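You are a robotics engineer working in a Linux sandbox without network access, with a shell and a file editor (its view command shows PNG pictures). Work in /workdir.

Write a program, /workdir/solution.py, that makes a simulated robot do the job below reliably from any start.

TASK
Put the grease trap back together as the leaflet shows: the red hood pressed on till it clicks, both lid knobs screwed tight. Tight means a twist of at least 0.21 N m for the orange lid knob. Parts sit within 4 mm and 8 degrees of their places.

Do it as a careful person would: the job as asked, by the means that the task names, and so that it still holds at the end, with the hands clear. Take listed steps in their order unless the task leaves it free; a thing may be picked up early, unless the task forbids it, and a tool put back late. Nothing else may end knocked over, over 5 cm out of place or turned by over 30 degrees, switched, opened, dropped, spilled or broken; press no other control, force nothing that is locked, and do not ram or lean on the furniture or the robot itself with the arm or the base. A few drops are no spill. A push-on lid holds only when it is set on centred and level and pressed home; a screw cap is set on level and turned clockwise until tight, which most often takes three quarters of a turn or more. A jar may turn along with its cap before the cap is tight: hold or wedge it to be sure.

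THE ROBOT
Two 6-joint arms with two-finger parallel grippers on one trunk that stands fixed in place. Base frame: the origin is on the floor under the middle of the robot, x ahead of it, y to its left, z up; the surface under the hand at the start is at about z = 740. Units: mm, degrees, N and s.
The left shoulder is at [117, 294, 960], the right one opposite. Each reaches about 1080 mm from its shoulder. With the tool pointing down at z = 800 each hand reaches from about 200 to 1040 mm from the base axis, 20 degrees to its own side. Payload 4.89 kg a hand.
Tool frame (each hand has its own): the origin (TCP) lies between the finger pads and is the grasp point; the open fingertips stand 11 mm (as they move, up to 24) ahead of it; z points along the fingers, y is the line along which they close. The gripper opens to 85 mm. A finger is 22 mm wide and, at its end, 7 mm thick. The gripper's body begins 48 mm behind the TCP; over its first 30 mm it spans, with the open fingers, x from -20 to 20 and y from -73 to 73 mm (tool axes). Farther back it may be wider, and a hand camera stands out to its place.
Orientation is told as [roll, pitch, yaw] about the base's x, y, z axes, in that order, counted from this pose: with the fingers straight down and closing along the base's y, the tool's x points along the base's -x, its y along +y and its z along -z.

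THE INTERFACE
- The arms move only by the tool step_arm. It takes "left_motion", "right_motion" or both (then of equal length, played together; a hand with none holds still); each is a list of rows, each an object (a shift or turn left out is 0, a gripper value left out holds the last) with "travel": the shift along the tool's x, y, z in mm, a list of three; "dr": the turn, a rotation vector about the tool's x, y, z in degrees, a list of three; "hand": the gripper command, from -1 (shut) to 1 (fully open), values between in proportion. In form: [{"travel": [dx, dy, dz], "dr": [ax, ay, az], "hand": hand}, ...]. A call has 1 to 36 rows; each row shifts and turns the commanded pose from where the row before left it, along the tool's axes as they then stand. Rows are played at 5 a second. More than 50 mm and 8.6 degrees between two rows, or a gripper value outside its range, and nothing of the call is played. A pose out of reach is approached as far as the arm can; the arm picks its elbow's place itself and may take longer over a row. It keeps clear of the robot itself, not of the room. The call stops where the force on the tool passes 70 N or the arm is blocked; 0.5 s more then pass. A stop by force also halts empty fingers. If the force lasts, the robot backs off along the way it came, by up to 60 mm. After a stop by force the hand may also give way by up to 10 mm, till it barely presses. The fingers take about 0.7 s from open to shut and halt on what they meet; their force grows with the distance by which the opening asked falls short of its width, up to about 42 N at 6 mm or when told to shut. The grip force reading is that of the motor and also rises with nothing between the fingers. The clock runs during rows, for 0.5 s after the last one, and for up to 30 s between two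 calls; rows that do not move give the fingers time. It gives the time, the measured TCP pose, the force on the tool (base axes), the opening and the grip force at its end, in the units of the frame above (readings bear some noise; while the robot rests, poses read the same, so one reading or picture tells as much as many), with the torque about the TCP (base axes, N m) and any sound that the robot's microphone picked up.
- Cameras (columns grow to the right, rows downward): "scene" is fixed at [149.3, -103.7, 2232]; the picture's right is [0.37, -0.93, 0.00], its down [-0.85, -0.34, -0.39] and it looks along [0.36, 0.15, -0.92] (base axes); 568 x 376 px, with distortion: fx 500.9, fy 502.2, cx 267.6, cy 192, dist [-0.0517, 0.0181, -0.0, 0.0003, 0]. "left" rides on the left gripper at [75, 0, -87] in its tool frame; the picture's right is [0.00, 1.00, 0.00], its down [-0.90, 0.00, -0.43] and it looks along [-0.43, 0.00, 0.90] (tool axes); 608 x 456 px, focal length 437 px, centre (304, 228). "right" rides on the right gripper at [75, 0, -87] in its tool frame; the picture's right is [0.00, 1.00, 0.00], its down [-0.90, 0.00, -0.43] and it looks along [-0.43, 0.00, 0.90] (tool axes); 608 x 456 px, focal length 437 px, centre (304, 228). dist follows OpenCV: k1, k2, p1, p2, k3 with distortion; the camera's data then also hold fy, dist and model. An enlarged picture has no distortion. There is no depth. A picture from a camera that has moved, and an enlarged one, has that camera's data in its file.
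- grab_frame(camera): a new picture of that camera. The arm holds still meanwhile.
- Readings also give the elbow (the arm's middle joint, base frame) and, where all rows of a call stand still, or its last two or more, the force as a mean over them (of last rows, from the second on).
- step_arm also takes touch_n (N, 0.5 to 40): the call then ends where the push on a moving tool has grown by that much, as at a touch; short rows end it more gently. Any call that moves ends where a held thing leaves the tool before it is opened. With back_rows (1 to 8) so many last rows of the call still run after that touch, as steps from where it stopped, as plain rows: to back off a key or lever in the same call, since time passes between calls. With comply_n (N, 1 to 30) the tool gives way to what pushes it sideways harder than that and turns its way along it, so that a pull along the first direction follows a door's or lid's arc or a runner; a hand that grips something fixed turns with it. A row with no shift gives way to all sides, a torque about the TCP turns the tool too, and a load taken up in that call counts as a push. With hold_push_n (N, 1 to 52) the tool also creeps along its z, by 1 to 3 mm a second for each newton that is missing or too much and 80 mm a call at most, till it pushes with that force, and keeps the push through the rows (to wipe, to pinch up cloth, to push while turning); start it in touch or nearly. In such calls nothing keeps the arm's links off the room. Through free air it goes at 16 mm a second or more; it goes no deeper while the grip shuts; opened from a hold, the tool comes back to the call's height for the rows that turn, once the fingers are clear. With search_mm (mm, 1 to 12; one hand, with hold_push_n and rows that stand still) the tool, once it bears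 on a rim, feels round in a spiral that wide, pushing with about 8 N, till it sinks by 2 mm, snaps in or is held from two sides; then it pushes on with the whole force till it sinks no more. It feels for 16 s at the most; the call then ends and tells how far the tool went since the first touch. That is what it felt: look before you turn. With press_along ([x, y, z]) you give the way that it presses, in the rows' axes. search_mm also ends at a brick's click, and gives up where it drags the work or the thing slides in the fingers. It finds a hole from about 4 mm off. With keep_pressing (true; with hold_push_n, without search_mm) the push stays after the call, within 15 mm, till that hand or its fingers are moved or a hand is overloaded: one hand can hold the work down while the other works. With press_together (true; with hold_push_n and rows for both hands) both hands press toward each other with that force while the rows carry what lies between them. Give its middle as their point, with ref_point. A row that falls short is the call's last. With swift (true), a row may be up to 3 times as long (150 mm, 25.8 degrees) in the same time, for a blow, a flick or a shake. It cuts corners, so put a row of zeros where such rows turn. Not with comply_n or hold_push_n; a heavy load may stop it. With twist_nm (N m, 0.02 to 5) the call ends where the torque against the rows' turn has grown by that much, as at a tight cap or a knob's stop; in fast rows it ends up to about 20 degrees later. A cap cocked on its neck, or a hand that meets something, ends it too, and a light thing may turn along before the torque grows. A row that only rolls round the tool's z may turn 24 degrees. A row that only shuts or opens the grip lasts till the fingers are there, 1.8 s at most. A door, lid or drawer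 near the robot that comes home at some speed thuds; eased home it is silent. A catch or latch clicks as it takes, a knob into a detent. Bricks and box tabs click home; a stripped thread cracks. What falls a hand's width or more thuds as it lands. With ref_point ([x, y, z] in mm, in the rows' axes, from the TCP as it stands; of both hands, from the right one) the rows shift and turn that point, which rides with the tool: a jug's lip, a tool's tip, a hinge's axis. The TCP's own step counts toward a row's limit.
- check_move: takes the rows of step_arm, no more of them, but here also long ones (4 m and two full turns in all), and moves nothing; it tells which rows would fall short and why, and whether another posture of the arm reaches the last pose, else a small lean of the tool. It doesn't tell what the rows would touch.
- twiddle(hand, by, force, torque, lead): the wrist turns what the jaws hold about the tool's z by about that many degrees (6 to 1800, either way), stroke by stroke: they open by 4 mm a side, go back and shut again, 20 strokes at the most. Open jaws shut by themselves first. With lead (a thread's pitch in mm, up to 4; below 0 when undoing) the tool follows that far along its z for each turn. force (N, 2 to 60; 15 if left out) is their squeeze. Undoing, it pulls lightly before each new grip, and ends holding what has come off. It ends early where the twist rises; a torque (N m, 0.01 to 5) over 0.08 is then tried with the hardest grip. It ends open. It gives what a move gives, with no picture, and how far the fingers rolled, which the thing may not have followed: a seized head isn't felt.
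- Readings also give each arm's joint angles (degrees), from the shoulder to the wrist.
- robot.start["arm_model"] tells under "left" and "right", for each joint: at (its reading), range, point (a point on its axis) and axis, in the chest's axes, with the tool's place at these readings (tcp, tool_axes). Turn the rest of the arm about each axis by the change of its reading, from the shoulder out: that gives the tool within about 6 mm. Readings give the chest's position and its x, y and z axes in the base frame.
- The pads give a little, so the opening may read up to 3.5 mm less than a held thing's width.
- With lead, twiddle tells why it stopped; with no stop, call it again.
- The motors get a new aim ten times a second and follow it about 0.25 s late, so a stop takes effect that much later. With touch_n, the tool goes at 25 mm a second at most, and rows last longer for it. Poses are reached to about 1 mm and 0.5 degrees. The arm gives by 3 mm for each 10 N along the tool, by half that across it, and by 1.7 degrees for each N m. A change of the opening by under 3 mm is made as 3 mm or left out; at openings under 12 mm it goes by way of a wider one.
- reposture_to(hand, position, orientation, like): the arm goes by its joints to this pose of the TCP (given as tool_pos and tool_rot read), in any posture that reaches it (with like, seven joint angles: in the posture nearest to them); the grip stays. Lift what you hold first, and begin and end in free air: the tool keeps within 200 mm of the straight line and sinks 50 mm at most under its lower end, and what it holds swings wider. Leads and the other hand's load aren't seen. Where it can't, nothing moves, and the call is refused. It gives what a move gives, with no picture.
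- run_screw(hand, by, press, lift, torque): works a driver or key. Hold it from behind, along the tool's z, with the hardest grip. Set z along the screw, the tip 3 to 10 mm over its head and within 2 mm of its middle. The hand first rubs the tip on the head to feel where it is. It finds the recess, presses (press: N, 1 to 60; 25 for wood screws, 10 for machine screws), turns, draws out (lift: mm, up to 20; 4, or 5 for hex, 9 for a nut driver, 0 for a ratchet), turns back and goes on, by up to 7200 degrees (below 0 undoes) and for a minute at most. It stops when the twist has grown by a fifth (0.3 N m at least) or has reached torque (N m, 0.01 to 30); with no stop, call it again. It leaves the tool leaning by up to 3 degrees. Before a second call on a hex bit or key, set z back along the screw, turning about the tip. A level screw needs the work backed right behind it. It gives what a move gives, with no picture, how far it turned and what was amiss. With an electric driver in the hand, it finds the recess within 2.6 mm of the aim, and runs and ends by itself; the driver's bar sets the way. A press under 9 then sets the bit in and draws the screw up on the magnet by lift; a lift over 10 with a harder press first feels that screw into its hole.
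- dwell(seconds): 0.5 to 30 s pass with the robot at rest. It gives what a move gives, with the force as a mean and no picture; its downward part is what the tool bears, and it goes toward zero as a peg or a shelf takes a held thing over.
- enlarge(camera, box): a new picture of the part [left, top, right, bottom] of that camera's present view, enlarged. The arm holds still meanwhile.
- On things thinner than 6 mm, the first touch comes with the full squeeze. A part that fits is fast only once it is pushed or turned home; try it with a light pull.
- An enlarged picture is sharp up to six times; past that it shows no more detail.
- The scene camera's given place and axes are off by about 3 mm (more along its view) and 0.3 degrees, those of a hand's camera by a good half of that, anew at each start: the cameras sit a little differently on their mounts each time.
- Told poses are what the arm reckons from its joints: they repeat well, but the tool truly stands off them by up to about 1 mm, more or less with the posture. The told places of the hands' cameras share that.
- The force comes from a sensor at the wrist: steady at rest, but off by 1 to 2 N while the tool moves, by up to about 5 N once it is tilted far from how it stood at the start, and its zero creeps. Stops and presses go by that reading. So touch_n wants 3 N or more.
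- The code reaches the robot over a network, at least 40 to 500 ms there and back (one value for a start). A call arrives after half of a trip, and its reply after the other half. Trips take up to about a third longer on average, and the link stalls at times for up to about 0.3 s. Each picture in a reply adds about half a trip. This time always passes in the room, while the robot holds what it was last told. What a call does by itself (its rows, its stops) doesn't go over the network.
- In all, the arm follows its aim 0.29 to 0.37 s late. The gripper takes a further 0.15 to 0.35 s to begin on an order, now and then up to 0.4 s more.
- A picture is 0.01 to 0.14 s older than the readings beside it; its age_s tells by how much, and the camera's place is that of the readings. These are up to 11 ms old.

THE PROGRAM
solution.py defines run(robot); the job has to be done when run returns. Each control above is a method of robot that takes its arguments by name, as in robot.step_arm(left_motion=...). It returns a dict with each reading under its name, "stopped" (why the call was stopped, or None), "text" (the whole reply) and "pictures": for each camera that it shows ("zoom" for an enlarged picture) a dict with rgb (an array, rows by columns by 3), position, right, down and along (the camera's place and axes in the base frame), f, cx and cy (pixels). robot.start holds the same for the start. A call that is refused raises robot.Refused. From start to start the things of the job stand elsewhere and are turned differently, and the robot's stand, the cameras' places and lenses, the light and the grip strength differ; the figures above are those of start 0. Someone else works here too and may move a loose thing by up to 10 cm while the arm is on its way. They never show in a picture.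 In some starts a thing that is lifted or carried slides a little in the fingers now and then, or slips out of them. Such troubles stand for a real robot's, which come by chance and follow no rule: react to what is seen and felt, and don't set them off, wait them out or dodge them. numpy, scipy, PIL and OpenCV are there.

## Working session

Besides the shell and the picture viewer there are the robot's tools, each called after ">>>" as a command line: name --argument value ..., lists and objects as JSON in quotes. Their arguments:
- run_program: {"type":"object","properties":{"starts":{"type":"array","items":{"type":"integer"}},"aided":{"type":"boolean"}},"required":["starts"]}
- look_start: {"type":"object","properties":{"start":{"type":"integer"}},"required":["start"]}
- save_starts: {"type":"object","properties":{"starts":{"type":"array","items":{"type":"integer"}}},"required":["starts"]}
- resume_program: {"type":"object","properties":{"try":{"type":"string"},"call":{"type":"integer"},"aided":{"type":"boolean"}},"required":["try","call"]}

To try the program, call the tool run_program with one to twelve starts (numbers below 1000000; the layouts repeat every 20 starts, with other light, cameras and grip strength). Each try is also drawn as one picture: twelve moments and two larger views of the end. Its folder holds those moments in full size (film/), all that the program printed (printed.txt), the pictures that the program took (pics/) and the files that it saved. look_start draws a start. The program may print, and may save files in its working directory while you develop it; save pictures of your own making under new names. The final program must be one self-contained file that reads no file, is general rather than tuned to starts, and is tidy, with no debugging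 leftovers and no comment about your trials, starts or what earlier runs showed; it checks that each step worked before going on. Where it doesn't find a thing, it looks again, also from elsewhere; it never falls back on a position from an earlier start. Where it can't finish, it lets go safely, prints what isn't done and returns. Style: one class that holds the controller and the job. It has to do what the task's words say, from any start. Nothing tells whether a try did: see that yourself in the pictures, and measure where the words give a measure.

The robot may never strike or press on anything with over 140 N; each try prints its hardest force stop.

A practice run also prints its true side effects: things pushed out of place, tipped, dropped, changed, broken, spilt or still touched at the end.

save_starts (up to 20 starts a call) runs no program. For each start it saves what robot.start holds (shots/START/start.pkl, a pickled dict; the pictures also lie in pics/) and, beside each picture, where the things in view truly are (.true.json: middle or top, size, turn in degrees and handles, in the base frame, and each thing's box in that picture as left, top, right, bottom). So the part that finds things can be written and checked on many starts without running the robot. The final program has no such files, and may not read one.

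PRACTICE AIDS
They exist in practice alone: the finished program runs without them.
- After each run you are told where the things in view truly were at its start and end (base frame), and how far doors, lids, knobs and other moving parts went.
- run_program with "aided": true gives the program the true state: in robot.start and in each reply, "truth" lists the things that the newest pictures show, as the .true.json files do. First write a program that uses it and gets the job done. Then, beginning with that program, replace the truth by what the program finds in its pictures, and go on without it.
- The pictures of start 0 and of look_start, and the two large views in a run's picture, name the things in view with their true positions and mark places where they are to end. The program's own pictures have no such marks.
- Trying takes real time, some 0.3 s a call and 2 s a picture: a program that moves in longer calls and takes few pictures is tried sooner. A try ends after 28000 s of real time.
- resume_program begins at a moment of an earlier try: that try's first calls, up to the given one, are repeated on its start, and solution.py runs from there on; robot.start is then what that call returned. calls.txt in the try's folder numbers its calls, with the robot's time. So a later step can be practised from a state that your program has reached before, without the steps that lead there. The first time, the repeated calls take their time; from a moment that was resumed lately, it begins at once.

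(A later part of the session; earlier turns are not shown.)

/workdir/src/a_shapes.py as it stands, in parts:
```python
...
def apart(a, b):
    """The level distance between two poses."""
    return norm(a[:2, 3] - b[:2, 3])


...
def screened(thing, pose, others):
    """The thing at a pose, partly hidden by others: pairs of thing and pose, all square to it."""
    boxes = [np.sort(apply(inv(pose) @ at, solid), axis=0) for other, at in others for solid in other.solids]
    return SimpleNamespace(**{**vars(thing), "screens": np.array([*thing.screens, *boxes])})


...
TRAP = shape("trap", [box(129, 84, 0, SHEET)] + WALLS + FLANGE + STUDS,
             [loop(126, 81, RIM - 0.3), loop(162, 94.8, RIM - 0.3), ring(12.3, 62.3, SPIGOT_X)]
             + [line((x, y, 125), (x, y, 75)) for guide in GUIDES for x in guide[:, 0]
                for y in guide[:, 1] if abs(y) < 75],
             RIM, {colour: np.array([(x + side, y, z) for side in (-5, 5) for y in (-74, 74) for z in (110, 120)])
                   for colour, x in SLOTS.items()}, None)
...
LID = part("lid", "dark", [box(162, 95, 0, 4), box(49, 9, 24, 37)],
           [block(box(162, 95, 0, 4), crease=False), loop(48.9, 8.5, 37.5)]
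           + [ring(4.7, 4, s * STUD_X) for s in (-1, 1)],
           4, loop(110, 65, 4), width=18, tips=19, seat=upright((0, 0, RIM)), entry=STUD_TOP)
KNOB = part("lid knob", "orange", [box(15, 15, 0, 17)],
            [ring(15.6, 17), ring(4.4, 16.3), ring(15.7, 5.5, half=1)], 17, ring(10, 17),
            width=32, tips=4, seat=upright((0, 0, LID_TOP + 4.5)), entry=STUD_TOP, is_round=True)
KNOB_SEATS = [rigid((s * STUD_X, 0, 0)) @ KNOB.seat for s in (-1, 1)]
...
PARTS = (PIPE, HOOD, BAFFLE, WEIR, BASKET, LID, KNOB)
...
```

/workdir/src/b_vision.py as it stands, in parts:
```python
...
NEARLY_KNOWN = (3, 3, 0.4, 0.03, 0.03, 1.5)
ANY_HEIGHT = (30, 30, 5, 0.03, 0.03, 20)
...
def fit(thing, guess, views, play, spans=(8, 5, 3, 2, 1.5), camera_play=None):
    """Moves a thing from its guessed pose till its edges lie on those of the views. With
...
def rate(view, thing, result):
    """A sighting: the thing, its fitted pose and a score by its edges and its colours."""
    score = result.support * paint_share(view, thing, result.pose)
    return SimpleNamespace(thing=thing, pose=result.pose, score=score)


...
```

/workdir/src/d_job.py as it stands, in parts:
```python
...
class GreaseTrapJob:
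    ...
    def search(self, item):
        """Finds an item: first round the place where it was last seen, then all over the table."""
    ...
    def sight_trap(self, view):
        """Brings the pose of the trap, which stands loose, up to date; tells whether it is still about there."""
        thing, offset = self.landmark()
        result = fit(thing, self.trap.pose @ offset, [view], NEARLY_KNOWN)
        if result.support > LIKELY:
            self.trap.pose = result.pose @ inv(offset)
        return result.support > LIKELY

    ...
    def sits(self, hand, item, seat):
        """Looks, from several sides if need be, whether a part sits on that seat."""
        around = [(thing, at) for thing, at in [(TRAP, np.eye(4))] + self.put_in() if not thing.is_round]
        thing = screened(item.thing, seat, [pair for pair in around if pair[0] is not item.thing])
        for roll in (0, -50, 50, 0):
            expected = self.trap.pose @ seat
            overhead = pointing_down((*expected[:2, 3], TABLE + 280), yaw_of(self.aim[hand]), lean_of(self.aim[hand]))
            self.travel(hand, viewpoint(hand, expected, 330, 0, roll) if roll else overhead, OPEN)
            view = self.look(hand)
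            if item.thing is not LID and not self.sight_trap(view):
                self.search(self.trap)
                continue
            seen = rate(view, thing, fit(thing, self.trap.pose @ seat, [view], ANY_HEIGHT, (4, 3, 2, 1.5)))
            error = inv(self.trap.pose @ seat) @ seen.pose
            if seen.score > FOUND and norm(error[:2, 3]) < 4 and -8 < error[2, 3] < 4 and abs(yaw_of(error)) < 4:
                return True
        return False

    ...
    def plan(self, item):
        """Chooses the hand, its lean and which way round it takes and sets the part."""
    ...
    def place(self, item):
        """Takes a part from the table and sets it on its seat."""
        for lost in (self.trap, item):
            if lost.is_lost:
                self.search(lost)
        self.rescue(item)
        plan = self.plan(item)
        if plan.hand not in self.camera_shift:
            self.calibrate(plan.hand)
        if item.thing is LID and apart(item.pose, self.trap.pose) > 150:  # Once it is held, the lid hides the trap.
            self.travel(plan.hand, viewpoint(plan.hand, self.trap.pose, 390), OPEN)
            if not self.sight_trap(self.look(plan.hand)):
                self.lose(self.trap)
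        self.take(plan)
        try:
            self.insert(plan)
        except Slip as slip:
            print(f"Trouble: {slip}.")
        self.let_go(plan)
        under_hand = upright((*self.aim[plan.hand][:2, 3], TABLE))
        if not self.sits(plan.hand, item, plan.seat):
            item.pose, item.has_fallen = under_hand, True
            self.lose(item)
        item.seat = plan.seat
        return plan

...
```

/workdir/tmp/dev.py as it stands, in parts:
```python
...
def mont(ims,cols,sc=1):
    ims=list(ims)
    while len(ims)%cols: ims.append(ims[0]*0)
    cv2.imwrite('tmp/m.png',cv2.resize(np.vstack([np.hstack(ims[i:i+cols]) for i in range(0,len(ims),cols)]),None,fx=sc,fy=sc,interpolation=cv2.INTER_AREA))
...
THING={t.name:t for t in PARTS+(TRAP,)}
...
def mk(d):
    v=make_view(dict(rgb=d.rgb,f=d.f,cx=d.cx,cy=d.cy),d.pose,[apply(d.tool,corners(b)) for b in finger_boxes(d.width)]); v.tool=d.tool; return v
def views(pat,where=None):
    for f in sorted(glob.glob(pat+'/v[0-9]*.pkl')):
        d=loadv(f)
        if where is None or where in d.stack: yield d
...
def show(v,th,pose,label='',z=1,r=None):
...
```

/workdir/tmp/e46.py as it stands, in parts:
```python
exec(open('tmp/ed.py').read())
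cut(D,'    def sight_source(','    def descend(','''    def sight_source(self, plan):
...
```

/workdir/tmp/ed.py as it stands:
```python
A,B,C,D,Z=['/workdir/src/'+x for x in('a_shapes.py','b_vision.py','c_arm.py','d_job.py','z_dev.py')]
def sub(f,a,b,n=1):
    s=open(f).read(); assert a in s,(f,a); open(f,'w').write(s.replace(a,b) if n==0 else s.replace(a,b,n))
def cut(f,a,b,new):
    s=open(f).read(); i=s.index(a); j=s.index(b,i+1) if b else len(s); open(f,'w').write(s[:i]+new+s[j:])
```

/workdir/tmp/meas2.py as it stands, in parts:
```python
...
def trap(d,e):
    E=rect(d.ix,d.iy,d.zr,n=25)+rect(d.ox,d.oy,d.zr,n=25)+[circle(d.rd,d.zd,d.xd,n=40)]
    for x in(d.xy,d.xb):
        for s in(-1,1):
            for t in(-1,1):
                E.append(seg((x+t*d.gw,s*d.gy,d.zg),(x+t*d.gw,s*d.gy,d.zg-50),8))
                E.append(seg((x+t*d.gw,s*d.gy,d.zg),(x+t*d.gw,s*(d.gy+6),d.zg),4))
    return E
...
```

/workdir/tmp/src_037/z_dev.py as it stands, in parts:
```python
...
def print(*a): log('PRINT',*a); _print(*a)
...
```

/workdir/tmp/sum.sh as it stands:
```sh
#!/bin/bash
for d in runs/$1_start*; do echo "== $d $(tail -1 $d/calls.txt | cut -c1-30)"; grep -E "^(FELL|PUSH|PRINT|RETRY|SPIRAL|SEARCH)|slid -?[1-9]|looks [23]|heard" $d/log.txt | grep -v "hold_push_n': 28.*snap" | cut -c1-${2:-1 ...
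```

>>> run_program --starts '[38,48,49,50,51,52,53,54,55,56,57,58]'

```text
start 38: the program ran to its end; ended at 883 s after 328 calls; force stops 0; side effects: none; picture: runs/043_start38/film.png
truly, at the start (base frame, mm): steel grease trap middle [731.0, -15.0, 817.0], turned 17.0 degrees; yellow weir plate middle [779.0, 319.0, 800.0], turned -95.0 degrees; blue baffle middle [774.0, 269.0, 809.0], turned -95.0 degrees; green strainer basket middle [849.0, 474.0, 792.0], turned -92.0 degrees; white standpipe middle [557.0, 214.0, 769.0], turned 179.0 degrees; grey trap lid middle [734.0, -285.0, 759.0], turned 1.0 degrees; red pipe hood middle [741.0, 178.0, 753.0], turned 73.0 degrees; orange lid knob middle [664.0, 199.0, 748.0], turned 140.0 degrees; baffle stand middle [776.0, 294.0, 756.0], turned -95.0 degrees
truly, at the end (base frame, mm): steel grease trap middle [731.0, -15.0, 817.0], turned 17.0 degrees; grey trap lid middle [731.0, -16.0, 894.0], turned 17.0 degrees; orange lid knob middle [591.0, -58.0, 887.0], turned 70.0 degrees; orange lid knob middle [872.0, 28.0, 887.0], turned 163.0 degrees; red clip middle [650.0, 625.0, 752.0], turned -90.0 degrees
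Trouble: the lid is not where it was.
The grease trap is back together.

start 48: the program ran to its end; ended at 867 s after 325 calls; force stops 0; side effects: none; picture: runs/043_start48/film.png
truly, at the start (base frame, mm): steel grease trap middle [633.0, 105.0, 817.0], turned -7.0 degrees; yellow weir plate middle [723.0, 378.0, 800.0], turned -93.0 degrees; blue baffle middle [721.0, 328.0, 809.0], turned -93.0 degrees; green strainer basket middle [697.0, 469.0, 792.0], turned -87.0 degrees; white standpipe middle [556.0, 468.0, 769.0], turned 68.0 degrees; grey trap lid middle [653.0, -161.0, 759.0], turned -8.0 degrees; red pipe hood middle [612.0, 575.0, 753.0], turned -34.0 degrees; orange lid knob middle [465.0, 575.0, 748.0], turned 128.0 degrees; orange lid knob middle [621.0, -338.0, 748.0], turned -178.0 degrees; blue stacking post middle [620.0, 730.0, 775.0], turned -90.0 degrees; red clip middle [550.0, 725.0, 752.0], turned -90.0 degrees; blue stacking post middle [690.0, 730.0, 775.0], turned -90.0 degrees; yellow divider middle [615.0, 796.0, 776.0], turned 0.0 degrees
truly, at the end (base frame, mm): steel grease trap middle [633.0, 105.0, 817.0], turned -8.0 degrees; grey trap lid middle [633.0, 105.0, 894.0], turned -8.0 degrees; orange lid knob middle [779.0, 86.0, 887.0], turned 38.0 degrees; orange lid knob middle [487.0, 124.0, 887.0], turned -155.0 degrees; red clip middle [550.0, 725.0, 752.0], turned -90.0 degrees; blue stacking post middle [620.0, 730.0, 775.0], turned -90.0 degrees; yellow divider middle [615.0, 796.0, 776.0], turned 0.0 degrees; yellow divider middle [615.0, 832.0, 776.0], turned 0.0 degrees; yellow divider middle [615.0, 868.0, 776.0], turned 0.0 degrees; blue stacking post middle [690.0, 730.0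, 775.0], turned -90.0 degrees; divider stand middle [615.0, 850.0, 753.0], turned -90.0 degrees; white roller middle [655.0, -735.0, 750.0], turned -90.0 degrees; white roller middle [645.0, -790.0, 750.0], turned -90.0 degrees
Trouble: the blue baffle left the fingers.
Trouble: the blue baffle is not where it was.
Trouble: the yellow weir plate left the fingers.
Trouble: the yellow weir plate is not where it was.
The grease trap is back together.

start 49: the program ran to its end; ended at 750 s after 285 calls; force stops 0; side effects: none; picture: runs/043_start49/film.png
truly, at the start (base frame, mm): steel grease trap middle [726.0, 45.0, 817.0], turned -89.0 degrees; yellow weir plate middle [616.0, 313.0, 800.0], turned -104.0 degrees; blue baffle middle [603.0, 265.0, 809.0], turned -104.0 degrees; green strainer basket middle [704.0, 465.0, 792.0], turned -161.0 degrees; white standpipe middle [511.0, 437.0, 769.0], turned 132.0 degrees; grey trap lid middle [825.0, -299.0, 759.0], turned -179.0 degrees; red pipe hood middle [544.0, 5.0, 753.0], turned -119.0 degrees; orange lid knob middle [542.0, 519.0, 748.0], turned 137.0 degrees; orange lid knob middle [570.0, -299.0, 748.0], turned -99.0 degrees; baffle stand middle [609.0, 289.0, 756.0], turned -104.0 degrees; blue stacking post middle [670.0, 680.0, 775.0], turned -90.0 degrees; blue stacking post middle [740.0, 680.0, 775.0], turned -90.0 degrees; red clip middle [600.0, 675.0, 752.0], turned -90.0 degrees; yellow divider middle [665.0, 746.0, 776.0], turned 0.0 degrees; yellow divider middle [665.0, 782.0, 776.0], turned 0.0 degrees
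truly, at the end (base frame, mm): steel grease trap middle [726.0, 45.0, 817.0], turned -89.0 degrees; grey trap lid middle [726.0, 45.0, 894.0], turned -89.0 degrees; orange lid knob middle [723.0, 192.0, 887.0], turned 68.0 degrees; orange lid knob middle [728.0, -102.0, 887.0], turned -101.0 degrees; red clip middle [600.0, 675.0, 752.0], turned -90.0 degrees; yellow divider middle [665.0, 746.0, 776.0], turned 0.0 degrees; yellow divider middle [665.0, 782.0, 776.0], turned 0.0 degrees; blue stacking post middle [670.0, 680.0, 775.0], turned -90.0 degrees; yellow divider middle [665.0, 818.0, 776.0], turned 0.0 degrees
Trouble: the lid knob is not where it was.
The grease trap is back together.

start 50: the program ran to its end; ended at 823 s after 299 calls; force stops 0; side effects: none; picture: runs/043_start50/film.png
truly, at the start (base frame, mm): steel grease trap middle [750.0, 19.0, 817.0], turned -96.0 degrees; yellow weir plate middle [697.0, 326.0, 800.0], turned -64.0 degrees; blue baffle middle [718.0, 281.0, 809.0], turned -64.0 degrees; green strainer basket middle [968.0, 464.0, 792.0], turned -11.0 degrees; white standpipe middle [598.0, -82.0, 769.0], turned -180.0 degrees; grey trap lid middle [778.0, -320.0, 759.0], turned 11.0 degrees; red pipe hood middle [866.0, 349.0, 753.0], turned 78.0 degrees; orange lid knob middle [653.0, 422.0, 748.0], turned 93.0 degrees; orange lid knob middle [638.0, -486.0, 748.0], turned 77.0 degrees; baffle stand middle [708.0, 303.0, 756.0], turned -64.0 degrees
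truly, at the end (base frame, mm): steel grease trap middle [750.0, 19.0, 817.0], turned -96.0 degrees; grey trap lid middle [750.0, 19.0, 894.0], turned 84.0 degrees; orange lid knob middle [765.0, 166.0, 887.0], turned 35.0 degrees; orange lid knob middle [735.0, -127.0, 887.0], turned 86.0 degrees
Trouble: the lid knob left the fingers.
Trouble: the lid knob is not where it was.
The grease trap is back together.

start 51: the program ran to its end; ended at 787 s after 286 calls; force stops 0; side effects: none; picture: runs/043_start51/film.png
truly, at the start (base frame, mm): steel grease trap middle [615.0, -26.0, 817.0], turned 81.0 degrees; yellow weir plate middle [710.0, 248.0, 800.0], turned -88.0 degrees; blue baffle middle [712.0, 198.0, 809.0], turned -88.0 degrees; green strainer basket middle [638.0, 413.0, 792.0], turned -22.0 degrees; white standpipe middle [487.0, 402.0, 769.0], turned 21.0 degrees; grey trap lid middle [558.0, -369.0, 759.0], turned 0.0 degrees; red pipe hood middle [397.0, 421.0, 753.0], turned -137.0 degrees; orange lid knob middle [530.0, 254.0, 748.0], turned -48.0 degrees; orange lid knob middle [671.0, -531.0, 748.0], turned 132.0 degrees; blue stacking post middle [570.0, 580.0, 775.0], turned -90.0 degrees; blue stacking post middle [640.0, 580.0, 775.0], turned -90.0 degrees; red clip middle [500.0, 575.0, 752.0], turned -90.0 degrees; yellow divider middle [565.0, 646.0, 776.0], turned 0.0 degrees; baffle stand middle [711.0, 223.0, 756.0], turned -88.0 degrees; yellow divider middle [565.0, 682.0, 776.0], turned 0.0 degrees; leaflet middle [931.0, -104.0, 873.0], turned -89.0 degrees
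truly, at the end (base frame, mm): steel grease trap middle [615.0, -26.0, 817.0], turned 80.0 degrees; yellow weir plate middle [609.0, -60.0, 798.0], turned -100.0 degrees; blue baffle middle [622.0, 19.0, 807.0], turned -100.0 degrees; green strainer basket middle [602.0, -109.0, 814.0], turned -99.0 degrees; white standpipe middle [631.0, 62.0, 813.0], turned 81.0 degrees; grey trap lid middle [616.0, -27.0, 894.0], turned 80.0 degrees; red pipe hood middle [631.0, 62.0, 845.0], turned 103.0 degrees; orange lid knob middle [591.0, -171.0, 887.0], turned -171.0 degrees; orange lid knob middle [640.0, 119.0, 887.0], turned 167.0 degrees; yellow divider middle [565.0, 718.0, 776.0], turned 0.0 degrees; yellow divider middle [565.0, 682.0, 776.0], turned 0.0 degrees; yellow divider middle [565.0, 646.0, 776.0], turned 0.0 degrees; red clip middle [500.0, 575.0, 752.0], turned -90.0 degrees; divider stand middle [565.0, 700.0, 753.0], turned -90.0 degrees; blue stacking post middle [570.0, 580.0, 775.0], turned -90.0 degrees; blue stacking post middle [640.0, 580.0, 775.0], turned -90.0 degrees
The grease trap is back together.

start 52: the program ran to its end; ended at 746 s after 281 calls; force stops 0; side effects: none; picture: runs/043_start52/film.png
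truly, at the start (base frame, mm): steel grease trap middle [576.0, 11.0, 817.0], turned -31.0 degrees; yellow weir plate middle [622.0, 275.0, 800.0], turned -96.0 degrees; blue baffle middle [616.0, 225.0, 809.0], turned -96.0 degrees; green strainer basket middle [631.0, 438.0, 792.0], turned -41.0 degrees; white standpipe middle [394.0, 230.0, 769.0], turned 139.0 degrees; grey trap lid middle [571.0, -307.0, 759.0], turned 175.0 degrees; red pipe hood middle [403.0, 352.0, 753.0], turned 15.0 degrees; orange lid knob middle [473.0, 425.0, 748.0], turned -141.0 degrees; orange lid knob middle [619.0, -484.0, 748.0], turned -112.0 degrees; baffle stand middle [619.0, 250.0, 756.0], turned -96.0 degrees; blue stacking post middle [570.0, 630.0, 775.0], turned -90.0 degrees; blue stacking post middle [640.0, 630.0, 775.0], turned -90.0 degrees; red clip middle [500.0, 625.0, 752.0], turned -90.0 degrees
truly, at the end (base frame, mm): steel grease trap middle [577.0, 11.0, 817.0], turned -31.0 degrees; grey trap lid middle [577.0, 12.0, 894.0], turned 149.0 degrees; orange lid knob middle [703.0, -65.0, 887.0], turned 135.0 degrees; yellow divider middle [565.0, 732.0, 776.0], turned 0.0 degrees; yellow divider middle [565.0, 696.0, 776.0], turned 0.0 degrees; yellow divider middle [565.0, 768.0, 776.0], turned 0.0 degrees; white roller middle [605.0, -835.0, 750.0], turned -90.0 degrees; white roller middle [595.0, -890.0, 750.0], turned -90.0 degrees
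The grease trap is back together.

start 53: the program ran to its end; ended at 678 s after 263 calls; force stops 0; side effects: none; picture: runs/043_start53/film.png
truly, at the start (base frame, mm): steel grease trap middle [553.0, 521.0, 817.0], turned -38.0 degrees; yellow weir plate middle [404.0, 752.0, 800.0], turned -50.0 degrees; blue baffle middle [436.0, 714.0, 809.0], turned -50.0 degrees; green strainer basket middle [287.0, 860.0, 792.0], turned -98.0 degrees; white standpipe middle [279.0, 621.0, 769.0], turned 6.0 degrees; grey trap lid middle [770.0, 308.0, 759.0], turned 46.0 degrees; red pipe hood middle [472.0, 352.0, 753.0], turned 28.0 degrees; orange lid knob middle [215.0, 771.0, 748.0], turned -138.0 degrees; orange lid knob middle [830.0, 137.0, 748.0], turned 28.0 degrees; blue stacking post middle [134.0, 955.0, 775.0], turned -45.0 degrees; blue stacking post middle [184.0, 1004.0, 775.0], turned -45.0 degrees; yellow divider middle [84.0, 998.0, 776.0], turned 45.0 degrees; red clip middle [88.0, 902.0, 752.0], turned -45.0 degrees; yellow divider middle [59.0, 1023.0, 776.0], turned 45.0 degrees; yellow divider middle [33.0, 1049.0, 776.0], turned 45.0 degrees; divider stand middle [46.0, 1036.0, 753.0], turned -45.0 degrees
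truly, at the end (base frame, mm): steel grease trap middle [552.0, 521.0, 817.0], turned -38.0 degrees; grey trap lid middle [551.0, 521.0, 894.0], turned -38.0 degrees; orange lid knob middle [437.0, 612.0, 887.0], turned 126.0 degrees; orange lid knob middle [668.0, 430.0, 887.0], turned 19.0 degrees; baffle stand middle [420.0, 733.0, 756.0], turned -50.0 degrees; leaflet middle [730.0, 760.0, 873.0], turned -45.0 degrees
The grease trap is back together.

start 54: the program ran to its end; ended at 743 s after 272 calls; force stops 0; side effects: none; picture: runs/043_start54/film.png
truly, at the start (base frame, mm): steel grease trap middle [626.0, 58.0, 817.0], turned -87.0 degrees; yellow weir plate middle [648.0, 339.0, 800.0], turned -82.0 degrees; blue baffle middle [655.0, 290.0, 809.0], turned -82.0 degrees; green strainer basket middle [508.0, 525.0, 792.0], turned 66.0 degrees; white standpipe middle [474.0, 185.0, 769.0], turned 107.0 degrees; grey trap lid middle [633.0, -248.0, 759.0], turned 0.0 degrees; red pipe hood middle [464.0, 380.0, 753.0], turned -7.0 degrees; orange lid knob middle [469.0, 306.0, 748.0], turned -68.0 degrees; orange lid knob middle [593.0, -431.0, 748.0], turned 39.0 degrees; baffle stand middle [652.0, 314.0, 756.0], turned -82.0 degrees; leaflet middle [926.0, 137.0, 873.0], turned -78.0 degrees
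truly, at the end (base frame, mm): steel grease trap middle [626.0, 58.0, 817.0], turned -87.0 degrees; grey trap lid middle [627.0, 58.0, 894.0], turned 93.0 degrees; orange lid knob middle [618.0, 205.0, 887.0], turned -102.0 degrees; red clip middle [550.0, 675.0, 752.0], turned -90.0 degrees; yellow divider middle [615.0, 746.0, 776.0], turned 0.0 degrees; blue stacking post middle [620.0, 680.0, 775.0], turned -90.0 degrees; yellow divider middle [615.0, 782.0, 776.0], turned 0.0 degrees; yellow divider middle [615.0, 818.0, 776.0], turned 0.0 degrees; divider stand middle [615.0, 800.0, 753.0], turned -90.0 degrees; blue stacking post middle [690.0, 680.0, 775.0], turned -90.0 degrees; white roller middle [655.0, -785.0, 750.0], turned -90.0 degrees
The grease trap is back together.

start 55: the program ran to its end; ended at 746 s after 274 calls; force stops 0; side effects: none; picture: runs/043_start55/film.png
truly, at the start (base frame, mm): steel grease trap middle [785.0, 123.0, 817.0], turned 77.0 degrees; yellow weir plate middle [811.0, 419.0, 800.0], turned -97.0 degrees; blue baffle middle [805.0, 370.0, 809.0], turned -97.0 degrees; green strainer basket middle [649.0, 571.0, 792.0], turned -177.0 degrees; white standpipe middle [584.0, 73.0, 769.0], turned -133.0 degrees; grey trap lid middle [714.0, -186.0, 759.0], turned -7.0 degrees; red pipe hood middle [649.0, 434.0, 753.0], turned 27.0 degrees; orange lid knob middle [560.0, 479.0, 748.0], turned 96.0 degrees; orange lid knob middle [608.0, -370.0, 748.0], turned -73.0 degrees; baffle stand middle [808.0, 395.0, 756.0], turned -97.0 degrees
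truly, at the end (base frame, mm): steel grease trap middle [785.0, 123.0, 817.0], turned 77.0 degrees; grey trap lid middle [786.0, 123.0, 894.0], turned 77.0 degrees; orange lid knob middle [819.0, 267.0, 887.0], turned 43.0 degrees; orange lid knob middle [752.0, -20.0, 887.0], turned -77.0 degrees; red clip middle [650.0, 725.0, 752.0], turned -90.0 degrees
The grease trap is back together.

start 56: the program ran to its end; ended at 980 s after 473 calls; force stops 0; side effects: none; picture: runs/043_start56/film.png
truly, at the start (base frame, mm): steel grease trap middle [769.0, 74.0, 817.0], turned -98.0 degrees; yellow weir plate middle [777.0, 356.0, 800.0], turned -75.0 degrees; blue baffle middle [790.0, 308.0, 809.0], turned -75.0 degrees; green strainer basket middle [876.0, 527.0, 792.0], turned -1.0 degrees; white standpipe middle [603.0, 415.0, 769.0], turned -54.0 degrees; grey trap lid middle [741.0, -215.0, 759.0], turned 1.0 degrees; red pipe hood middle [601.0, -4.0, 753.0], turned -64.0 degrees; orange lid knob middle [605.0, 184.0, 748.0], turned 56.0 degrees; orange lid knob middle [649.0, -384.0, 748.0], turned 108.0 degrees; baffle stand middle [784.0, 332.0, 756.0], turned -75.0 degrees; blue stacking post middle [720.0, 680.0, 775.0], turned -90.0 degrees; red clip middle [650.0, 675.0, 752.0], turned -90.0 degrees; blue stacking post middle [790.0, 680.0, 775.0], turned -90.0 degrees; yellow divider middle [715.0, 746.0, 776.0], turned 0.0 degrees
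truly, at the end (base frame, mm): steel grease trap middle [769.0, 74.0, 817.0], turned -98.0 degrees; yellow weir plate middle [773.0, 109.0, 798.0], turned -98.0 degrees; blue baffle middle [762.0, 29.0, 807.0], turned -98.0 degrees; green strainer basket middle [781.0, 158.0, 814.0], turned -98.0 degrees; white standpipe middle [757.0, -14.0, 813.0], turned -169.0 degrees; grey trap lid middle [768.0, 75.0, 894.0], turned 82.0 degrees; red pipe hood middle [757.0, -14.0, 845.0], turned -153.0 degrees; orange lid knob middle [748.0, -71.0, 887.0], turned 10.0 degrees; orange lid knob middle [789.0, 220.0, 887.0], turned 137.0 degrees; red clip middle [650.0, 675.0, 752.0], turned -90.0 degrees
Trouble: the standpipe left the fingers.
Trouble: the standpipe is not where it was.
Trouble: the basket left the fingers.
Trouble: the basket is not where it was.
The grease trap is back together.

start 57: the program ran to its end; ended at 853 s after 320 calls; force stops 0; side effects: none; picture: runs/043_start57/film.png
truly, at the start (base frame, mm): steel grease trap middle [672.0, 33.0, 817.0], turned -5.0 degrees; yellow weir plate middle [821.0, 259.0, 800.0], turned -105.0 degrees; blue baffle middle [808.0, 211.0, 809.0], turned -105.0 degrees; green strainer basket middle [703.0, 465.0, 792.0], turned 122.0 degrees; white standpipe middle [667.0, 209.0, 769.0], turned 101.0 degrees; grey trap lid middle [702.0, -293.0, 759.0], turned 10.0 degrees; red pipe hood middle [507.0, 269.0, 753.0], turned -75.0 degrees; orange lid knob middle [579.0, 383.0, 748.0], turned -116.0 degrees; orange lid knob middle [685.0, -459.0, 748.0], turned 103.0 degrees
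truly, at the end (base frame, mm): steel grease trap middle [673.0, 33.0, 817.0], turned -5.0 degrees; grey trap lid middle [672.0, 33.0, 894.0], turned -5.0 degrees; orange lid knob middle [526.0, 46.0, 887.0], turned 161.0 degrees; orange lid knob middle [819.0, 19.0, 887.0], turned 116.0 degrees; red clip middle [600.0, 625.0, 752.0], turned -90.0 degrees; yellow divider middle [665.0, 732.0, 776.0], turned 0.0 degrees; yellow divider middle [665.0, 696.0, 776.0], turned 0.0 degrees; yellow divider middle [665.0, 768.0, 776.0], turned 0.0 degrees; blue stacking post middle [670.0, 630.0, 775.0], turned -90.0 degrees; divider stand middle [665.0, 750.0, 753.0], turned -90.0 degrees
Trouble: the basket left the fingers.
Trouble: the basket is not where it was.
The basket has to be turned upright.
The grease trap is back together.

start 58: the program ran to its end; ended at 1103 s after 595 calls; force stops 0; side effects: none; picture: runs/043_start58/film.png
truly, at the start (base frame, mm): steel grease trap middle [731.0, -15.0, 817.0], turned 17.0 degrees; yellow weir plate middle [779.0, 319.0, 800.0], turned -95.0 degrees; blue baffle middle [774.0, 269.0, 809.0], turned -95.0 degrees; green strainer basket middle [849.0, 474.0, 792.0], turned -92.0 degrees; white standpipe middle [557.0, 214.0, 769.0], turned 179.0 degrees; grey trap lid middle [734.0, -285.0, 759.0], turned 1.0 degrees; red pipe hood middle [741.0, 178.0, 753.0], turned 73.0 degrees; orange lid knob middle [664.0, 199.0, 748.0], turned 140.0 degrees; orange lid knob middle [805.0, -450.0, 748.0], turned 164.0 degrees; baffle stand middle [776.0, 294.0, 756.0], turned -95.0 degrees
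truly, at the end (base frame, mm): steel grease trap middle [730.0, -15.0, 817.0], turned 17.0 degrees; yellow weir plate middle [699.0, -24.0, 798.0], turned -163.0 degrees; blue baffle middle [775.0, 0.0, 807.0], turned -163.0 degrees; green strainer basket middle [651.0, -39.0, 814.0], turned -163.0 degrees; white standpipe middle [817.0, 11.0, 813.0], turned -154.0 degrees; grey trap lid middle [735.0, -284.0, 759.0], turned 0.0 degrees; red pipe hood middle [817.0, 11.0, 845.0], turned 90.0 degrees; orange lid knob middle [590.0, -57.0, 892.0], turned 104.0 degrees; orange lid knob middle [805.0, -450.0, 748.0], turned 164.0 degrees; red clip middle [650.0, 625.0, 752.0], turned -90.0 degrees
Trouble: the lid left the fingers.
Trouble: the trap is nowhere to be seen.
Trouble: the lid knob is not where it was.
Trouble: the lid knob is nowhere to be seen.
Trouble: the lid knob is nowhere to be seen.
Trouble: the lid knob is nowhere to be seen.
Trouble: the lid knob is nowhere to be seen.
Trouble: the lid knob is nowhere to be seen.
Not done: lid knob, lid knob
```

```bash
cd /workdir; grep -n -A14 "^PLAN lid [lr]" runs/043_start58/log.txt | cut -c1-170 | head -5;  grep -B6 -A16 "^FELL lid call" runs/043_start58/log.txt | cut -c1-190; tmp/sum.sh 043 120 12 | grep -v start58 | head -90
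```

```text
221:PLAN lid right lean 0 cost 1.0 yaws 1 17
222-   #133 305.3 l 22 {} [414.7, 716.1, 1121.0] [0.0, 0.1, 39.7] F [0.3, 0.7, -0.3] [-0.07, 0.06, 0.0] w 85.3
223-   #134 309.7 r 18 {} [583.6, -102.1, 1090.6] [0.1, -0.1, 30.9] F [-0.1, -0.5, 0.3] [0.07, -0.03, 0.01] w 85.3
224-   view 47  right
225-   #136 314.1 r 18 {} [729.4, -14.8, 1130.7] [0.0, -0.2, -83.6] F [-0.5, -0.6, 0.2] [0.08, -0.07, 0.0] w 85.3
   #148 341.0 r 5 {} [733.9, -283.7, 809.2] [0.0, -0.1, 0.6] F [0.7, -0.9, 0.6] [0.12, 0.1, 0.02] w 41.5
   #149 343.5 r 9 {'touch_n': 6} [734.2, -283.9, 783.4] [0.0, -0.1, 0.6] F [-0.1, -0.6, 0.8] [0.07, -0.03, 0.03] w 41.5
   #150 345.1 r 1 {} [734.2, -284.0, 783.6] [-0.1, -0.1, 0.6] F [-0.1, -1.2, 0.8] [0.04, -0.25, -0.01] w 18.0
   view 54  right
   #152 347.2 r 17 {} [733.9, -274.9, 974.0] [0.2, -0.1, 1.0] F [0.8, -0.4, -0.2] [0.06, 0.1, 0.0] w 0.0 heard: thud stopped in row 8 (right hand): the held thing left the tool; the commande
PRINT Trouble: the lid left the fingers.
FELL lid call 152 from [ 733.6 -283.9  739.4] tool [ 733.9 -274.9  974. ] in trap [ -71.1 -250.2  234.2]
   #153 348.8 r 1 {} [733.8, -274.1, 974.3] [0.3, -0.1, 1.1] F [0.1, -0.6, -0.2] [0.08, 0.0, 0.01] w 25.8
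   #154 350.5 r 5 {} [733.5, -274.5, 1002.2] [0.3, -0.1, 1.1] F [0.2, -0.6, -0.4] [0.08, 0.01, 0.0] w 25.8
   #155 353.2 r 10 {} [730.9, -15.8, 1019.2] [0.0, 0.0, 1.0] F [0.6, -1.1, 0.4] [0.16, 0.06, 0.01] w 84.7
   view 55  right
   #157 355.3 r 6 {} [730.0, -15.2, 1069.4] [0.1, -0.2, -19.0] F [-0.1, -0.9, -0.1] [0.13, -0.03, 0.01] w 84.7
   view 56  right
   #159 359.4 r 16 {} [730.2, -15.1, 1069.7] [0.0, -0.1, 81.1] F [0.5, -0.8, -0.1] [0.12, 0.07, 0.01] w 84.7
   view 57  right
sits lid True looks 3 None
PLAN lid knob left lean 0 cost 2.2 yaws 0 -33
   #161 365.9 r 22 {} [412.6, -716.1, 1120.2] [0.0, 0.1, -39.8] F [0.3, -0.5, 0.0] [0.06, 0.06, 0.02] w 84.7
   #162 370.2 l 18 {} [662.0, 200.1, 953.8] [0.1, -0.3, 0.3] F [0.0, 1.0, -0.2] [-0.11, 0.03, 0.0] w 85.3
   view 58  left
   cand lid knob [(0.99, [], 663.8, 198.3, 739.8, -0.0)]
   #164 378.1 l 35 {'touch_n': 6} [663.4, 197.1, 792.5] [0.1, -0.3, -0.2] F [0.6, 0.5, 0.1] [-0.03, 0.11, 0.01] w 56.1
   view 59  left
== runs/043_start38 328 883.1 s step_arm
SEARCH blue baffle
SEARCH yellow weir plate
inhand basket 0.89 slid -2.5 believed [649.5 -40.3 928.9] None
PRINT Trouble: the lid is not where it was.
SEARCH lid
PRINT The grease trap is back together.
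== runs/043_start48 325 866.5 s step_arm
inhand hood 0.96 slid 4.9 believed [721.4  91.8 990.6] None
PRINT Trouble: the blue baffle left the fingers.
FELL blue baffle call 84 from [721.  326.5 745.7] tool [721.3 327.2 998.9] in trap [ 58.9 232.8 258.7]
PRINT Trouble: the blue baffle is not where it was.
SEARCH blue baffle
PRINT Trouble: the yellow weir plate left the fingers.
FELL yellow weir plate call 124 from [722.5 376.1 745.8] tool [722.7 376.  967.6] in trap [ 54.  281.4 227.3]
PRINT Trouble: the yellow weir plate is not where it was.
SEARCH yellow weir plate
inhand yellow weir plate 0.87 slid -3.2 believed [598.5 109.2 744.5] None
inhand lid 0.98 slid -3.6 believed [631.9 103.8 962.3] None
PRINT The grease trap is back together.
== runs/043_start49 285 749.9 s step_arm
PRINT Trouble: the lid knob is not where it was.
SEARCH lid knob
PRINT The grease trap is back together.
== runs/043_start50 299 823.0 s step_arm
SEARCH trap
inhand lid 0.95 slid -5.1 believed [750.4  19.5 874.8] None
PRINT Trouble: the lid knob left the fingers.
FELL lid knob call 166 from [652.7 422.  739.5] tool [652.9 421.1 924.3] in trap [-389.7 -137.1  184.2]
PRINT Trouble: the lid knob is not where it was.
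SEARCH lid knob
PRINT The grease trap is back together.
== runs/043_start51 286 787.0 s step_arm
SEARCH blue baffle
PUSH hood 8.8
inhand yellow weir plate 0.83 slid -5.2 believed [609.7 -60.8 743.8] None
inhand lid 0.8 slid -2.5 believed [615.6 -26.  963.6] None
PRINT The grease trap is back together.
== runs/043_start52 281 746.2 s step_arm
PRINT The grease trap is back together.
== runs/043_start53 263 677.6 s step_arm
SEARCH trap
PRINT The grease trap is back together.
== runs/043_start54 272 742.9 s step_arm
PRINT The grease trap is back together.
== runs/043_start55 274 746.2 s step_arm
SEARCH blue baffle
PRINT The grease trap is back together.
== runs/043_start56 473 980.3 s step_arm
SEARCH blue baffle
   #52 120.0 l 23 {} [649.2, 283.7, 992.3] [0.2, 0.1, -23.0] F [0.2, 0.4, 0.0] [-0.08, 0.05, 0.01] w 9.6 heard: thud sto
PRINT Trouble: the standpipe left the fingers.
FELL standpipe call 52 from [602.4 415.6 739.8] tool [649.2 283.7 992.3] in trap [-191.1 -146.8  252.4]
PRINT Trouble: the standpipe is not where it was.
SEARCH standpipe
PUSH hood 8.4
PRINT Trouble: the basket left the fingers.
FELL basket call 147 from [875.4 526.7 740.3] tool [876.5 526.2 980.3] in trap [-462.7   44.7  239.6]
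PRINT Trouble: the basket is not where it was.
SEARCH basket
PRINT The grease trap is back together.
== runs/043_start57 320 853.0 s step_arm
PUSH hood 9.3
PRINT Trouble: the basket left the fingers.
FELL basket call 120 from [703.3 464.3 740. ] tool [703.5 464.1 981. ] in trap [ -7.3 433.2 241.2]
PRINT Trouble: the basket is not where it was.
SEARCH basket
PRINT The basket has to be turned upright.
SEARCH basket
inhand basket 0.9 slid -6.6 believed [588.8  39.8 923.3] None
PRINT The grease trap is back together.
SEARCH blue baffle
PUSH hood 9.0
   #152 347.2 r 17 {} [733.9, -274.9, 974.0] [0.2, -0.1, 1.0] F [0.8, -0.4, -0.2] [0.06, 0.1, 0.0] w 0.0 heard: thud sto
PRINT Trouble: the lid left the fingers.
FELL lid call 152 from [ 733.6 -283.9  739.4] tool [ 733.9 -274.9  974. ] in trap [ -71.1 -250.2  234.2]
sits lid True looks 3 None
SEARCH trap
PRINT Trouble: the trap is nowhere to be seen.
PRINT Trouble: the lid knob is not where it was.
SEARCH lid knob
PRINT Trouble: the lid knob is nowhere to be seen.
SEARCH lid knob
```

```bash
cd /workdir; cat > tmp/q34.py <<'E'
exec(open('tmp/dev.py').read())
ims=[]
for run in sorted(glob.glob('runs/043_*')+glob.glob('runs/038_*')):
    for d in views(run,'sits'):
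        it={n:s for n,p,s in d.items}
        if it['basket'] is None or it['lid'] is not None: continue
        v=mk(d); th=screened(LID,LID.seat,[(TRAP,np.eye(4))])
        s=rate(v,th,r:=fit(th,d.trap@LID.seat,[v],ANY_HEIGHT,(4,3,2,1.5)))
        o=fit(screened(TRAP,np.eye(4),[(THING[n],q) for n,p,q in d.items if q is not None]),d.trap,[v],NEARLY_KNOWN)
        print(d.file,'lid %.2f %.2f'%(r.support,s.score),'open %.2f'%o.support,(inv(d.trap@LID.seat)@r.pose)[:3,3].round(1))
        if '58' in run or len(ims)<1: ims.append(show(v,th,s.pose,'%.2f'%s.score))
mont(ims,2)
E
python3 tmp/q34.py
```

```text
runs/038_start26/v054.pkl lid 0.87 0.87 open 0.23 [ 0.1  0.1 -0.4]
runs/038_start36/v057.pkl lid 0.76 0.76 open 0.24 [ 0.7  0.4 -0.9]
runs/038_start37/v053.pkl lid 0.96 0.96 open 0.23 [ 0.  -0.  -0.4]
runs/038_start40/v054.pkl lid 0.81 0.81 open 0.24 [ 0.4  0.4 -0.2]
runs/038_start43/v055.pkl lid 0.80 0.80 open 0.24 [-0.  -0.5 -0.3]
runs/038_start44/v058.pkl lid 0.86 0.86 open 0.22 [-0.   0.3 -0. ]
runs/038_start45/v060.pkl lid 0.92 0.92 open 0.24 [ 1.   0.2 -0.2]
runs/038_start46/v078.pkl lid 0.89 0.89 open 0.21 [ 0.2 -0.1 -0.8]
runs/038_start47/v057.pkl lid 0.81 0.81 open 0.24 [ 0.   0.6 -0.3]
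runs/043_start38/v060.pkl lid 0.92 0.92 open 0.24 [-0.3 -0.4 -0.5]
runs/043_start48/v067.pkl lid 0.93 0.93 open 0.23 [ 0.2 -0.5 -0.4]
runs/043_start49/v053.pkl lid 0.90 0.90 open 0.23 [ 0.1  0.4 -0.2]
runs/043_start50/v055.pkl lid 0.73 0.73 open 0.22 [ 0.2  0.7 -0.5]
runs/043_start51/v057.pkl lid 0.79 0.79 open 0.23 [-0.1 -1.  -0.5]
runs/043_start52/v053.pkl lid 0.89 0.89 open 0.23 [-0.   1.  -0.7]
runs/043_start53/v050.pkl lid 0.92 0.92 open 0.23 [-0.1 -0.4 -0.5]
runs/043_start54/v053.pkl lid 0.76 0.76 open 0.23 [-0.4  0.4 -0.4]
runs/043_start55/v051.pkl lid 0.80 0.80 open 0.24 [ 0.4 -0.4 -0.7]
runs/043_start56/v073.pkl lid 0.83 0.83 open 0.23 [-0.4 -0.  -0.1]
runs/043_start57/v064.pkl lid 0.91 0.91 open 0.25 [-0.4  0.  -0.6]
runs/043_start58/v055.pkl lid 0.50 0.40 open 0.86 [ 1.3 -0.  -4.7]
runs/043_start58/v056.pkl lid 0.50 0.40 open 0.80 [ 1.1  0.1 -4.7]
runs/043_start58/v057.pkl lid 0.54 0.45 open 0.85 [ 0.4  0.5 -4.6]
```

View /workdir/tmp/m.png

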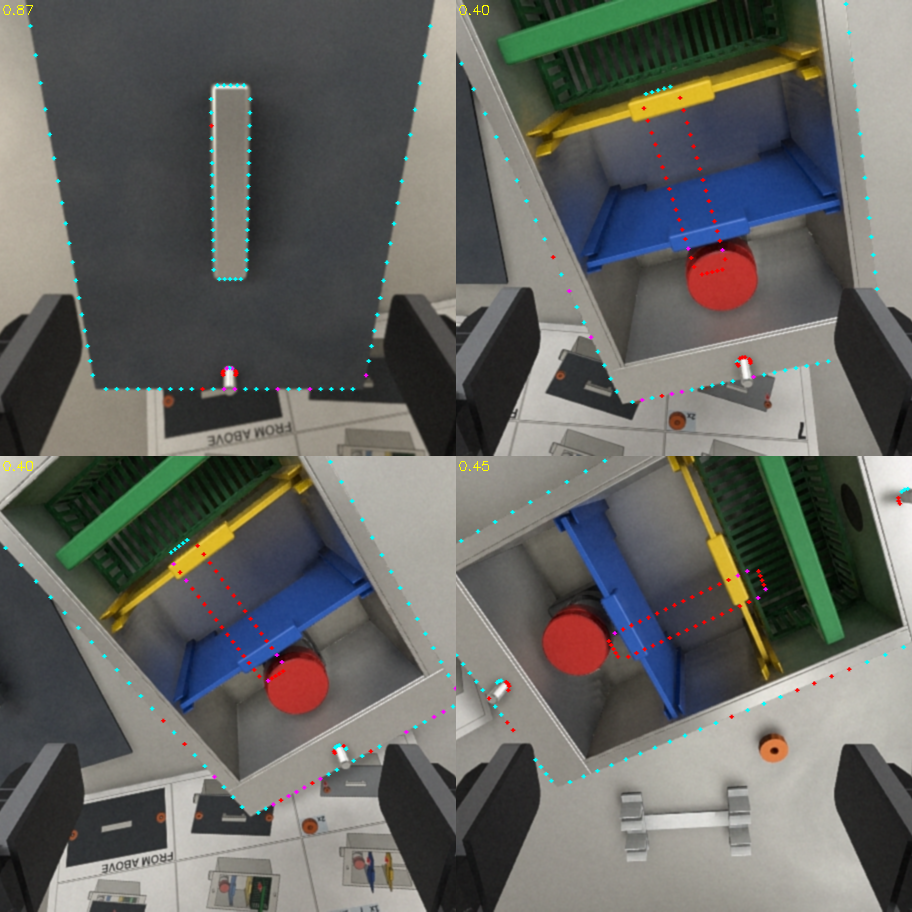

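```bash
cd /workdir; cat > tmp/q35.py <<'E'
exec(open('tmp/dev.py').read())
import collections
R=collections.defaultdict(list)
for run in sorted(glob.glob('runs/043_*')+glob.glob('runs/038_*')):
    ds=list(views(run,'sits'))
    for i,d in enumerate(ds):
        seated=[(THING[n],q) for n,p,q in d.items if q is not None]; k=len(seated)
        if 'screw_knob' in d.stack: k-=1
        if k>7: continue
        v=mk(d)
        later=[e for e in ds[i+1:] if sum(q is not None for n,p,q in e.items)>k]
        cur=THING[d.items[k][0]]
        last=not(i+1<len(ds) and sum(q is not None for n,p,q in ds[i+1].items)==len(seated) and ds[i+1].stack==d.stack)
        def sc(t,seat):
            th=screened(t,seat,[(a,b) for a,b in [(TRAP,np.eye(4))]+seated if not a.is_round and a is not t])
            r=fit(th,d.trap@seat,[v],ANY_HEIGHT,(4,3,2,1.5)); e=inv(d.trap@seat)@r.pose
            return round(float(rate(v,th,r).score),2),e[:3,3].round(1).tolist(),d.file[5:]
        if cur is not KNOB:
            if last and later: R[cur.name,'there'].append(sc(cur,cur.seat))
            for t in PARTS[k+1:6]: R[t.name,'absent'].append(sc(t,t.seat))
            if cur is LID:
                for s in KNOB_SEATS: R['lid knob','absent'].append(sc(KNOB,s))
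for k,v in sorted(R.items()):
    v.sort(reverse=k[1]=='absent'); print(k,len(v),v[:3], 'z range',min(x[1][2] for x in v),max(x[1][2] for x in v))
E
python3 tmp/q35.py
```

```text
('basket', 'absent') 119 [(0.0, [9.2, -1.9, -1.5], '043_start48/v034.pkl'), (0.0, [2.8, -1.8, 2.3], '043_start57/v034.pkl'), (0.0, [2.5, 0.3, 0.8], '043_start48/v047.pkl')] z range -3.8 13.2
('basket', 'there') 21 [(0.8, [-1.0, 1.0, 0.5], '038_start26/v044.pkl'), (0.8, [0.9, 0.3, -0.1], '043_start54/v043.pkl'), (0.81, [0.0, -0.5, 1.0], '043_start51/v047.pkl')] z range -0.6 1.0
('blue baffle', 'absent') 56 [(0.05, [1.6, 1.5, 4.6], '043_start50/v024.pkl'), (0.05, [1.5, -0.7, -0.8], '043_start56/v024.pkl'), (0.04, [1.5, 1.2, 3.3], '043_start54/v023.pkl')] z range -6.4 4.6
('blue baffle', 'there') 23 [(0.68, [-0.6, 0.1, -0.3], '038_start45/v040.pkl'), (0.7, [-0.8, -1.1, -1.0], '038_start26/v034.pkl'), (0.73, [0.6, -0.1, -0.5], '043_start52/v037.pkl')] z range -1.5 0.6
('hood', 'absent') 28 [(0.0, [1.5, -0.4, -4.3], '043_start49/v023.pkl'), (0.0, [1.4, 0.5, -4.6], '043_start55/v025.pkl'), (0.0, [1.3, -0.0, -2.7], '043_start51/v025.pkl')] z range -4.9 5.6
('hood', 'there') 24 [(0.75, [-0.5, 0.3, 0.5], '038_start40/v029.pkl'), (0.81, [0.1, -0.9, 1.9], '043_start51/v031.pkl'), (0.85, [0.5, -0.6, -0.3], '038_start38/v037.pkl')] z range -1.7 1.9
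('lid', 'absent') 160 [(0.78, [0.7, 0.6, -5.5], '038_start39/v030.pkl'), (0.78, [0.3, 0.3, -5.4], '038_start36/v032.pkl'), (0.77, [0.7, 0.4, -4.9], '038_start39/v025.pkl')] z range -7.2 1.6
('lid', 'there') 21 [(0.45, [0.4, 0.5, -4.6], '043_start58/v057.pkl'), (0.73, [0.2, 0.7, -0.5], '043_start50/v055.pkl'), (0.76, [-0.4, 0.4, -0.4], '043_start54/v053.pkl')] z range -4.6 -0.0
('lid knob', 'absent') 46 [(0.01, [-1.1, 0.5, 2.2], '043_start38/v060.pkl'), (0.01, [-3.3, -1.1, 4.4], '043_start52/v053.pkl'), (0.0, [3.7, -0.7, 4.2], '038_start36/v057.pkl')] z range -3.7 4.5
('standpipe', 'there') 24 [(0.86, [-0.5, 0.2, -1.9], '043_start53/v024.pkl'), (0.89, [0.6, 0.5, -2.6], '043_start49/v023.pkl'), (0.9, [0.2, -0.1, -2.8], '038_start37/v023.pkl')] z range -3.7 -1.1
('yellow weir plate', 'absent') 88 [(0.09, [-3.4, 6.7, 0.0], '038_start39/v035.pkl'), (0.07, [-1.4, -1.3, -0.3], '043_start48/v034.pkl'), (0.06, [2.3, -2.2, 0.9], '038_start46/v030.pkl')] z range -0.8 12.1
('yellow weir plate', 'there') 23 [(0.66, [0.2, -0.1, 0.1], '043_start38/v040.pkl'), (0.68, [0.2, -0.4, 0.4], '043_start58/v041.pkl'), (0.71, [-0.0, -0.3, 0.2], '038_start37/v038.pkl')] z range -1.5 1.0
```

```bash
cd /workdir; cat > tmp/e47.py <<'E'
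exec(open('tmp/ed.py').read())
sub(D,'''            if item.thing is not LID and not self.sight_trap(view):
                self.search(self.trap)
                continue
''','''            is_as_before = self.sight_trap(view)
            if item.thing is LID and is_as_before:  # The open trap's flange has the lid's outline.
                return False
            if item.thing is not LID and not is_as_before:
                self.search(self.trap)
                continue
''')
sub(D,'''        if not self.sits(plan.hand, item, plan.seat):
            item.pose''','''        if apart(under_hand, self.trap.pose @ plan.seat) > 60 or not self.sits(plan.hand, item, plan.seat):
            item.pose''')
E
python3 tmp/e47.py; grep -v "view\|^   #" runs/043_start56/log.txt | cut -c1-170 | sed -n '/^FELL standpipe/,/^PLAN/p' | head -30;  grep -v "view\|^   #" runs/043_start56/log.txt | cut -c1-170 | sed -n '/^FELL basket/,/^PLAN/p' | head; grep -c . runs/043_start56/calls.txt; grep "TIGHT\|^PLAN" runs/043_start56/log.txt
```

```text
FELL standpipe call 52 from [602.4 415.6 739.8] tool [649.2 283.7 992.3] in trap [-191.1 -146.8  252.4]
trap 0.97 [768.8  73.9 739.9] -98.01 change [0.27, 0.55, 0.02, 0.0, 0.01, -0.08]
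trap 0.97 [768.6  74.1 740.1] -97.88 change [-0.14, -0.18, 0.19, 0.0, 0.0, 0.13]
trap 0.97 [768.6  73.9 740.3] -97.93 change [0.12, 0.01, 0.21, -0.0, 0.01, -0.06]
trap 0.93 [768.4  73.9 740.2] -97.91 change [0.1, -0.21, -0.12, 0.0, 0.01, 0.03]
sits standpipe False looks 4 None
PRINT Trouble: the standpipe is not where it was.
SEARCH standpipe
   cand standpipe [(0.97, [], 629.4, 343.4, 739.9, 0.0), (0.52, [0], 795.4, 162.6, 801.9, 167.1), (0.49, [0], 820.7, 137.2, 740.1, 166.6)]
   cand standpipe [(0.99, [], 629.2, 343.1, 739.8, 0.0)]
PLAN standpipe left lean 0 cost 1.2 yaws 10 -98
FELL basket call 147 from [875.4 526.7 740.3] tool [876.5 526.2 980.3] in trap [-462.7   44.7  239.6]
trap 0.95 [768.1  74.2 740.1] -98.02 change [0.22, -0.25, -0.07, 0.0, -0.01, -0.08]
trap 0.95 [768.4  74.1 739.9] -97.91 change [0.08, 0.3, -0.24, -0.0, -0.0, 0.11]
trap 0.89 [768.2  74.5 740. ] -97.97 change [-0.31, -0.18, 0.18, 0.0, -0.0, -0.06]
trap 0.92 [768.2  74.3 740.1] -98.02 change [0.2, 0.01, 0.1, 0.0, -0.01, -0.05]
sits basket False looks 4 None
PRINT Trouble: the basket is not where it was.
SEARCH basket
   cand basket [(0.72, [], 877.1, 527.4, 739.8, 88.5)]
PLAN basket left lean 0 cost 4.6 yaws 89 -8
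473
PLAN standpipe left lean 0 cost 1.6 yaws 10 -98
PLAN standpipe left lean 0 cost 1.2 yaws 10 -98
PLAN hood left lean 0 cost 2.6 yaws -10 -98
PLAN blue baffle left lean 0 cost 4.9 yaws 15 -8
PLAN yellow weir plate left lean 0 cost 0.1 yaws 15 -8
PLAN basket left lean 0 cost 4.5 yaws 89 -8
PLAN basket left lean 0 cost 4.6 yaws 89 -8
PLAN lid right lean 0 cost 2.8 yaws 0 82
PLAN lid knob right lean 0 cost 1.7 yaws 30 12
TIGHT 0.46 after opening 0.03 time 601.8
PLAN lid knob right lean 18 cost 8.1 yaws -10 42
TIGHT 0.42 after opening 0.03 time 974.3
```

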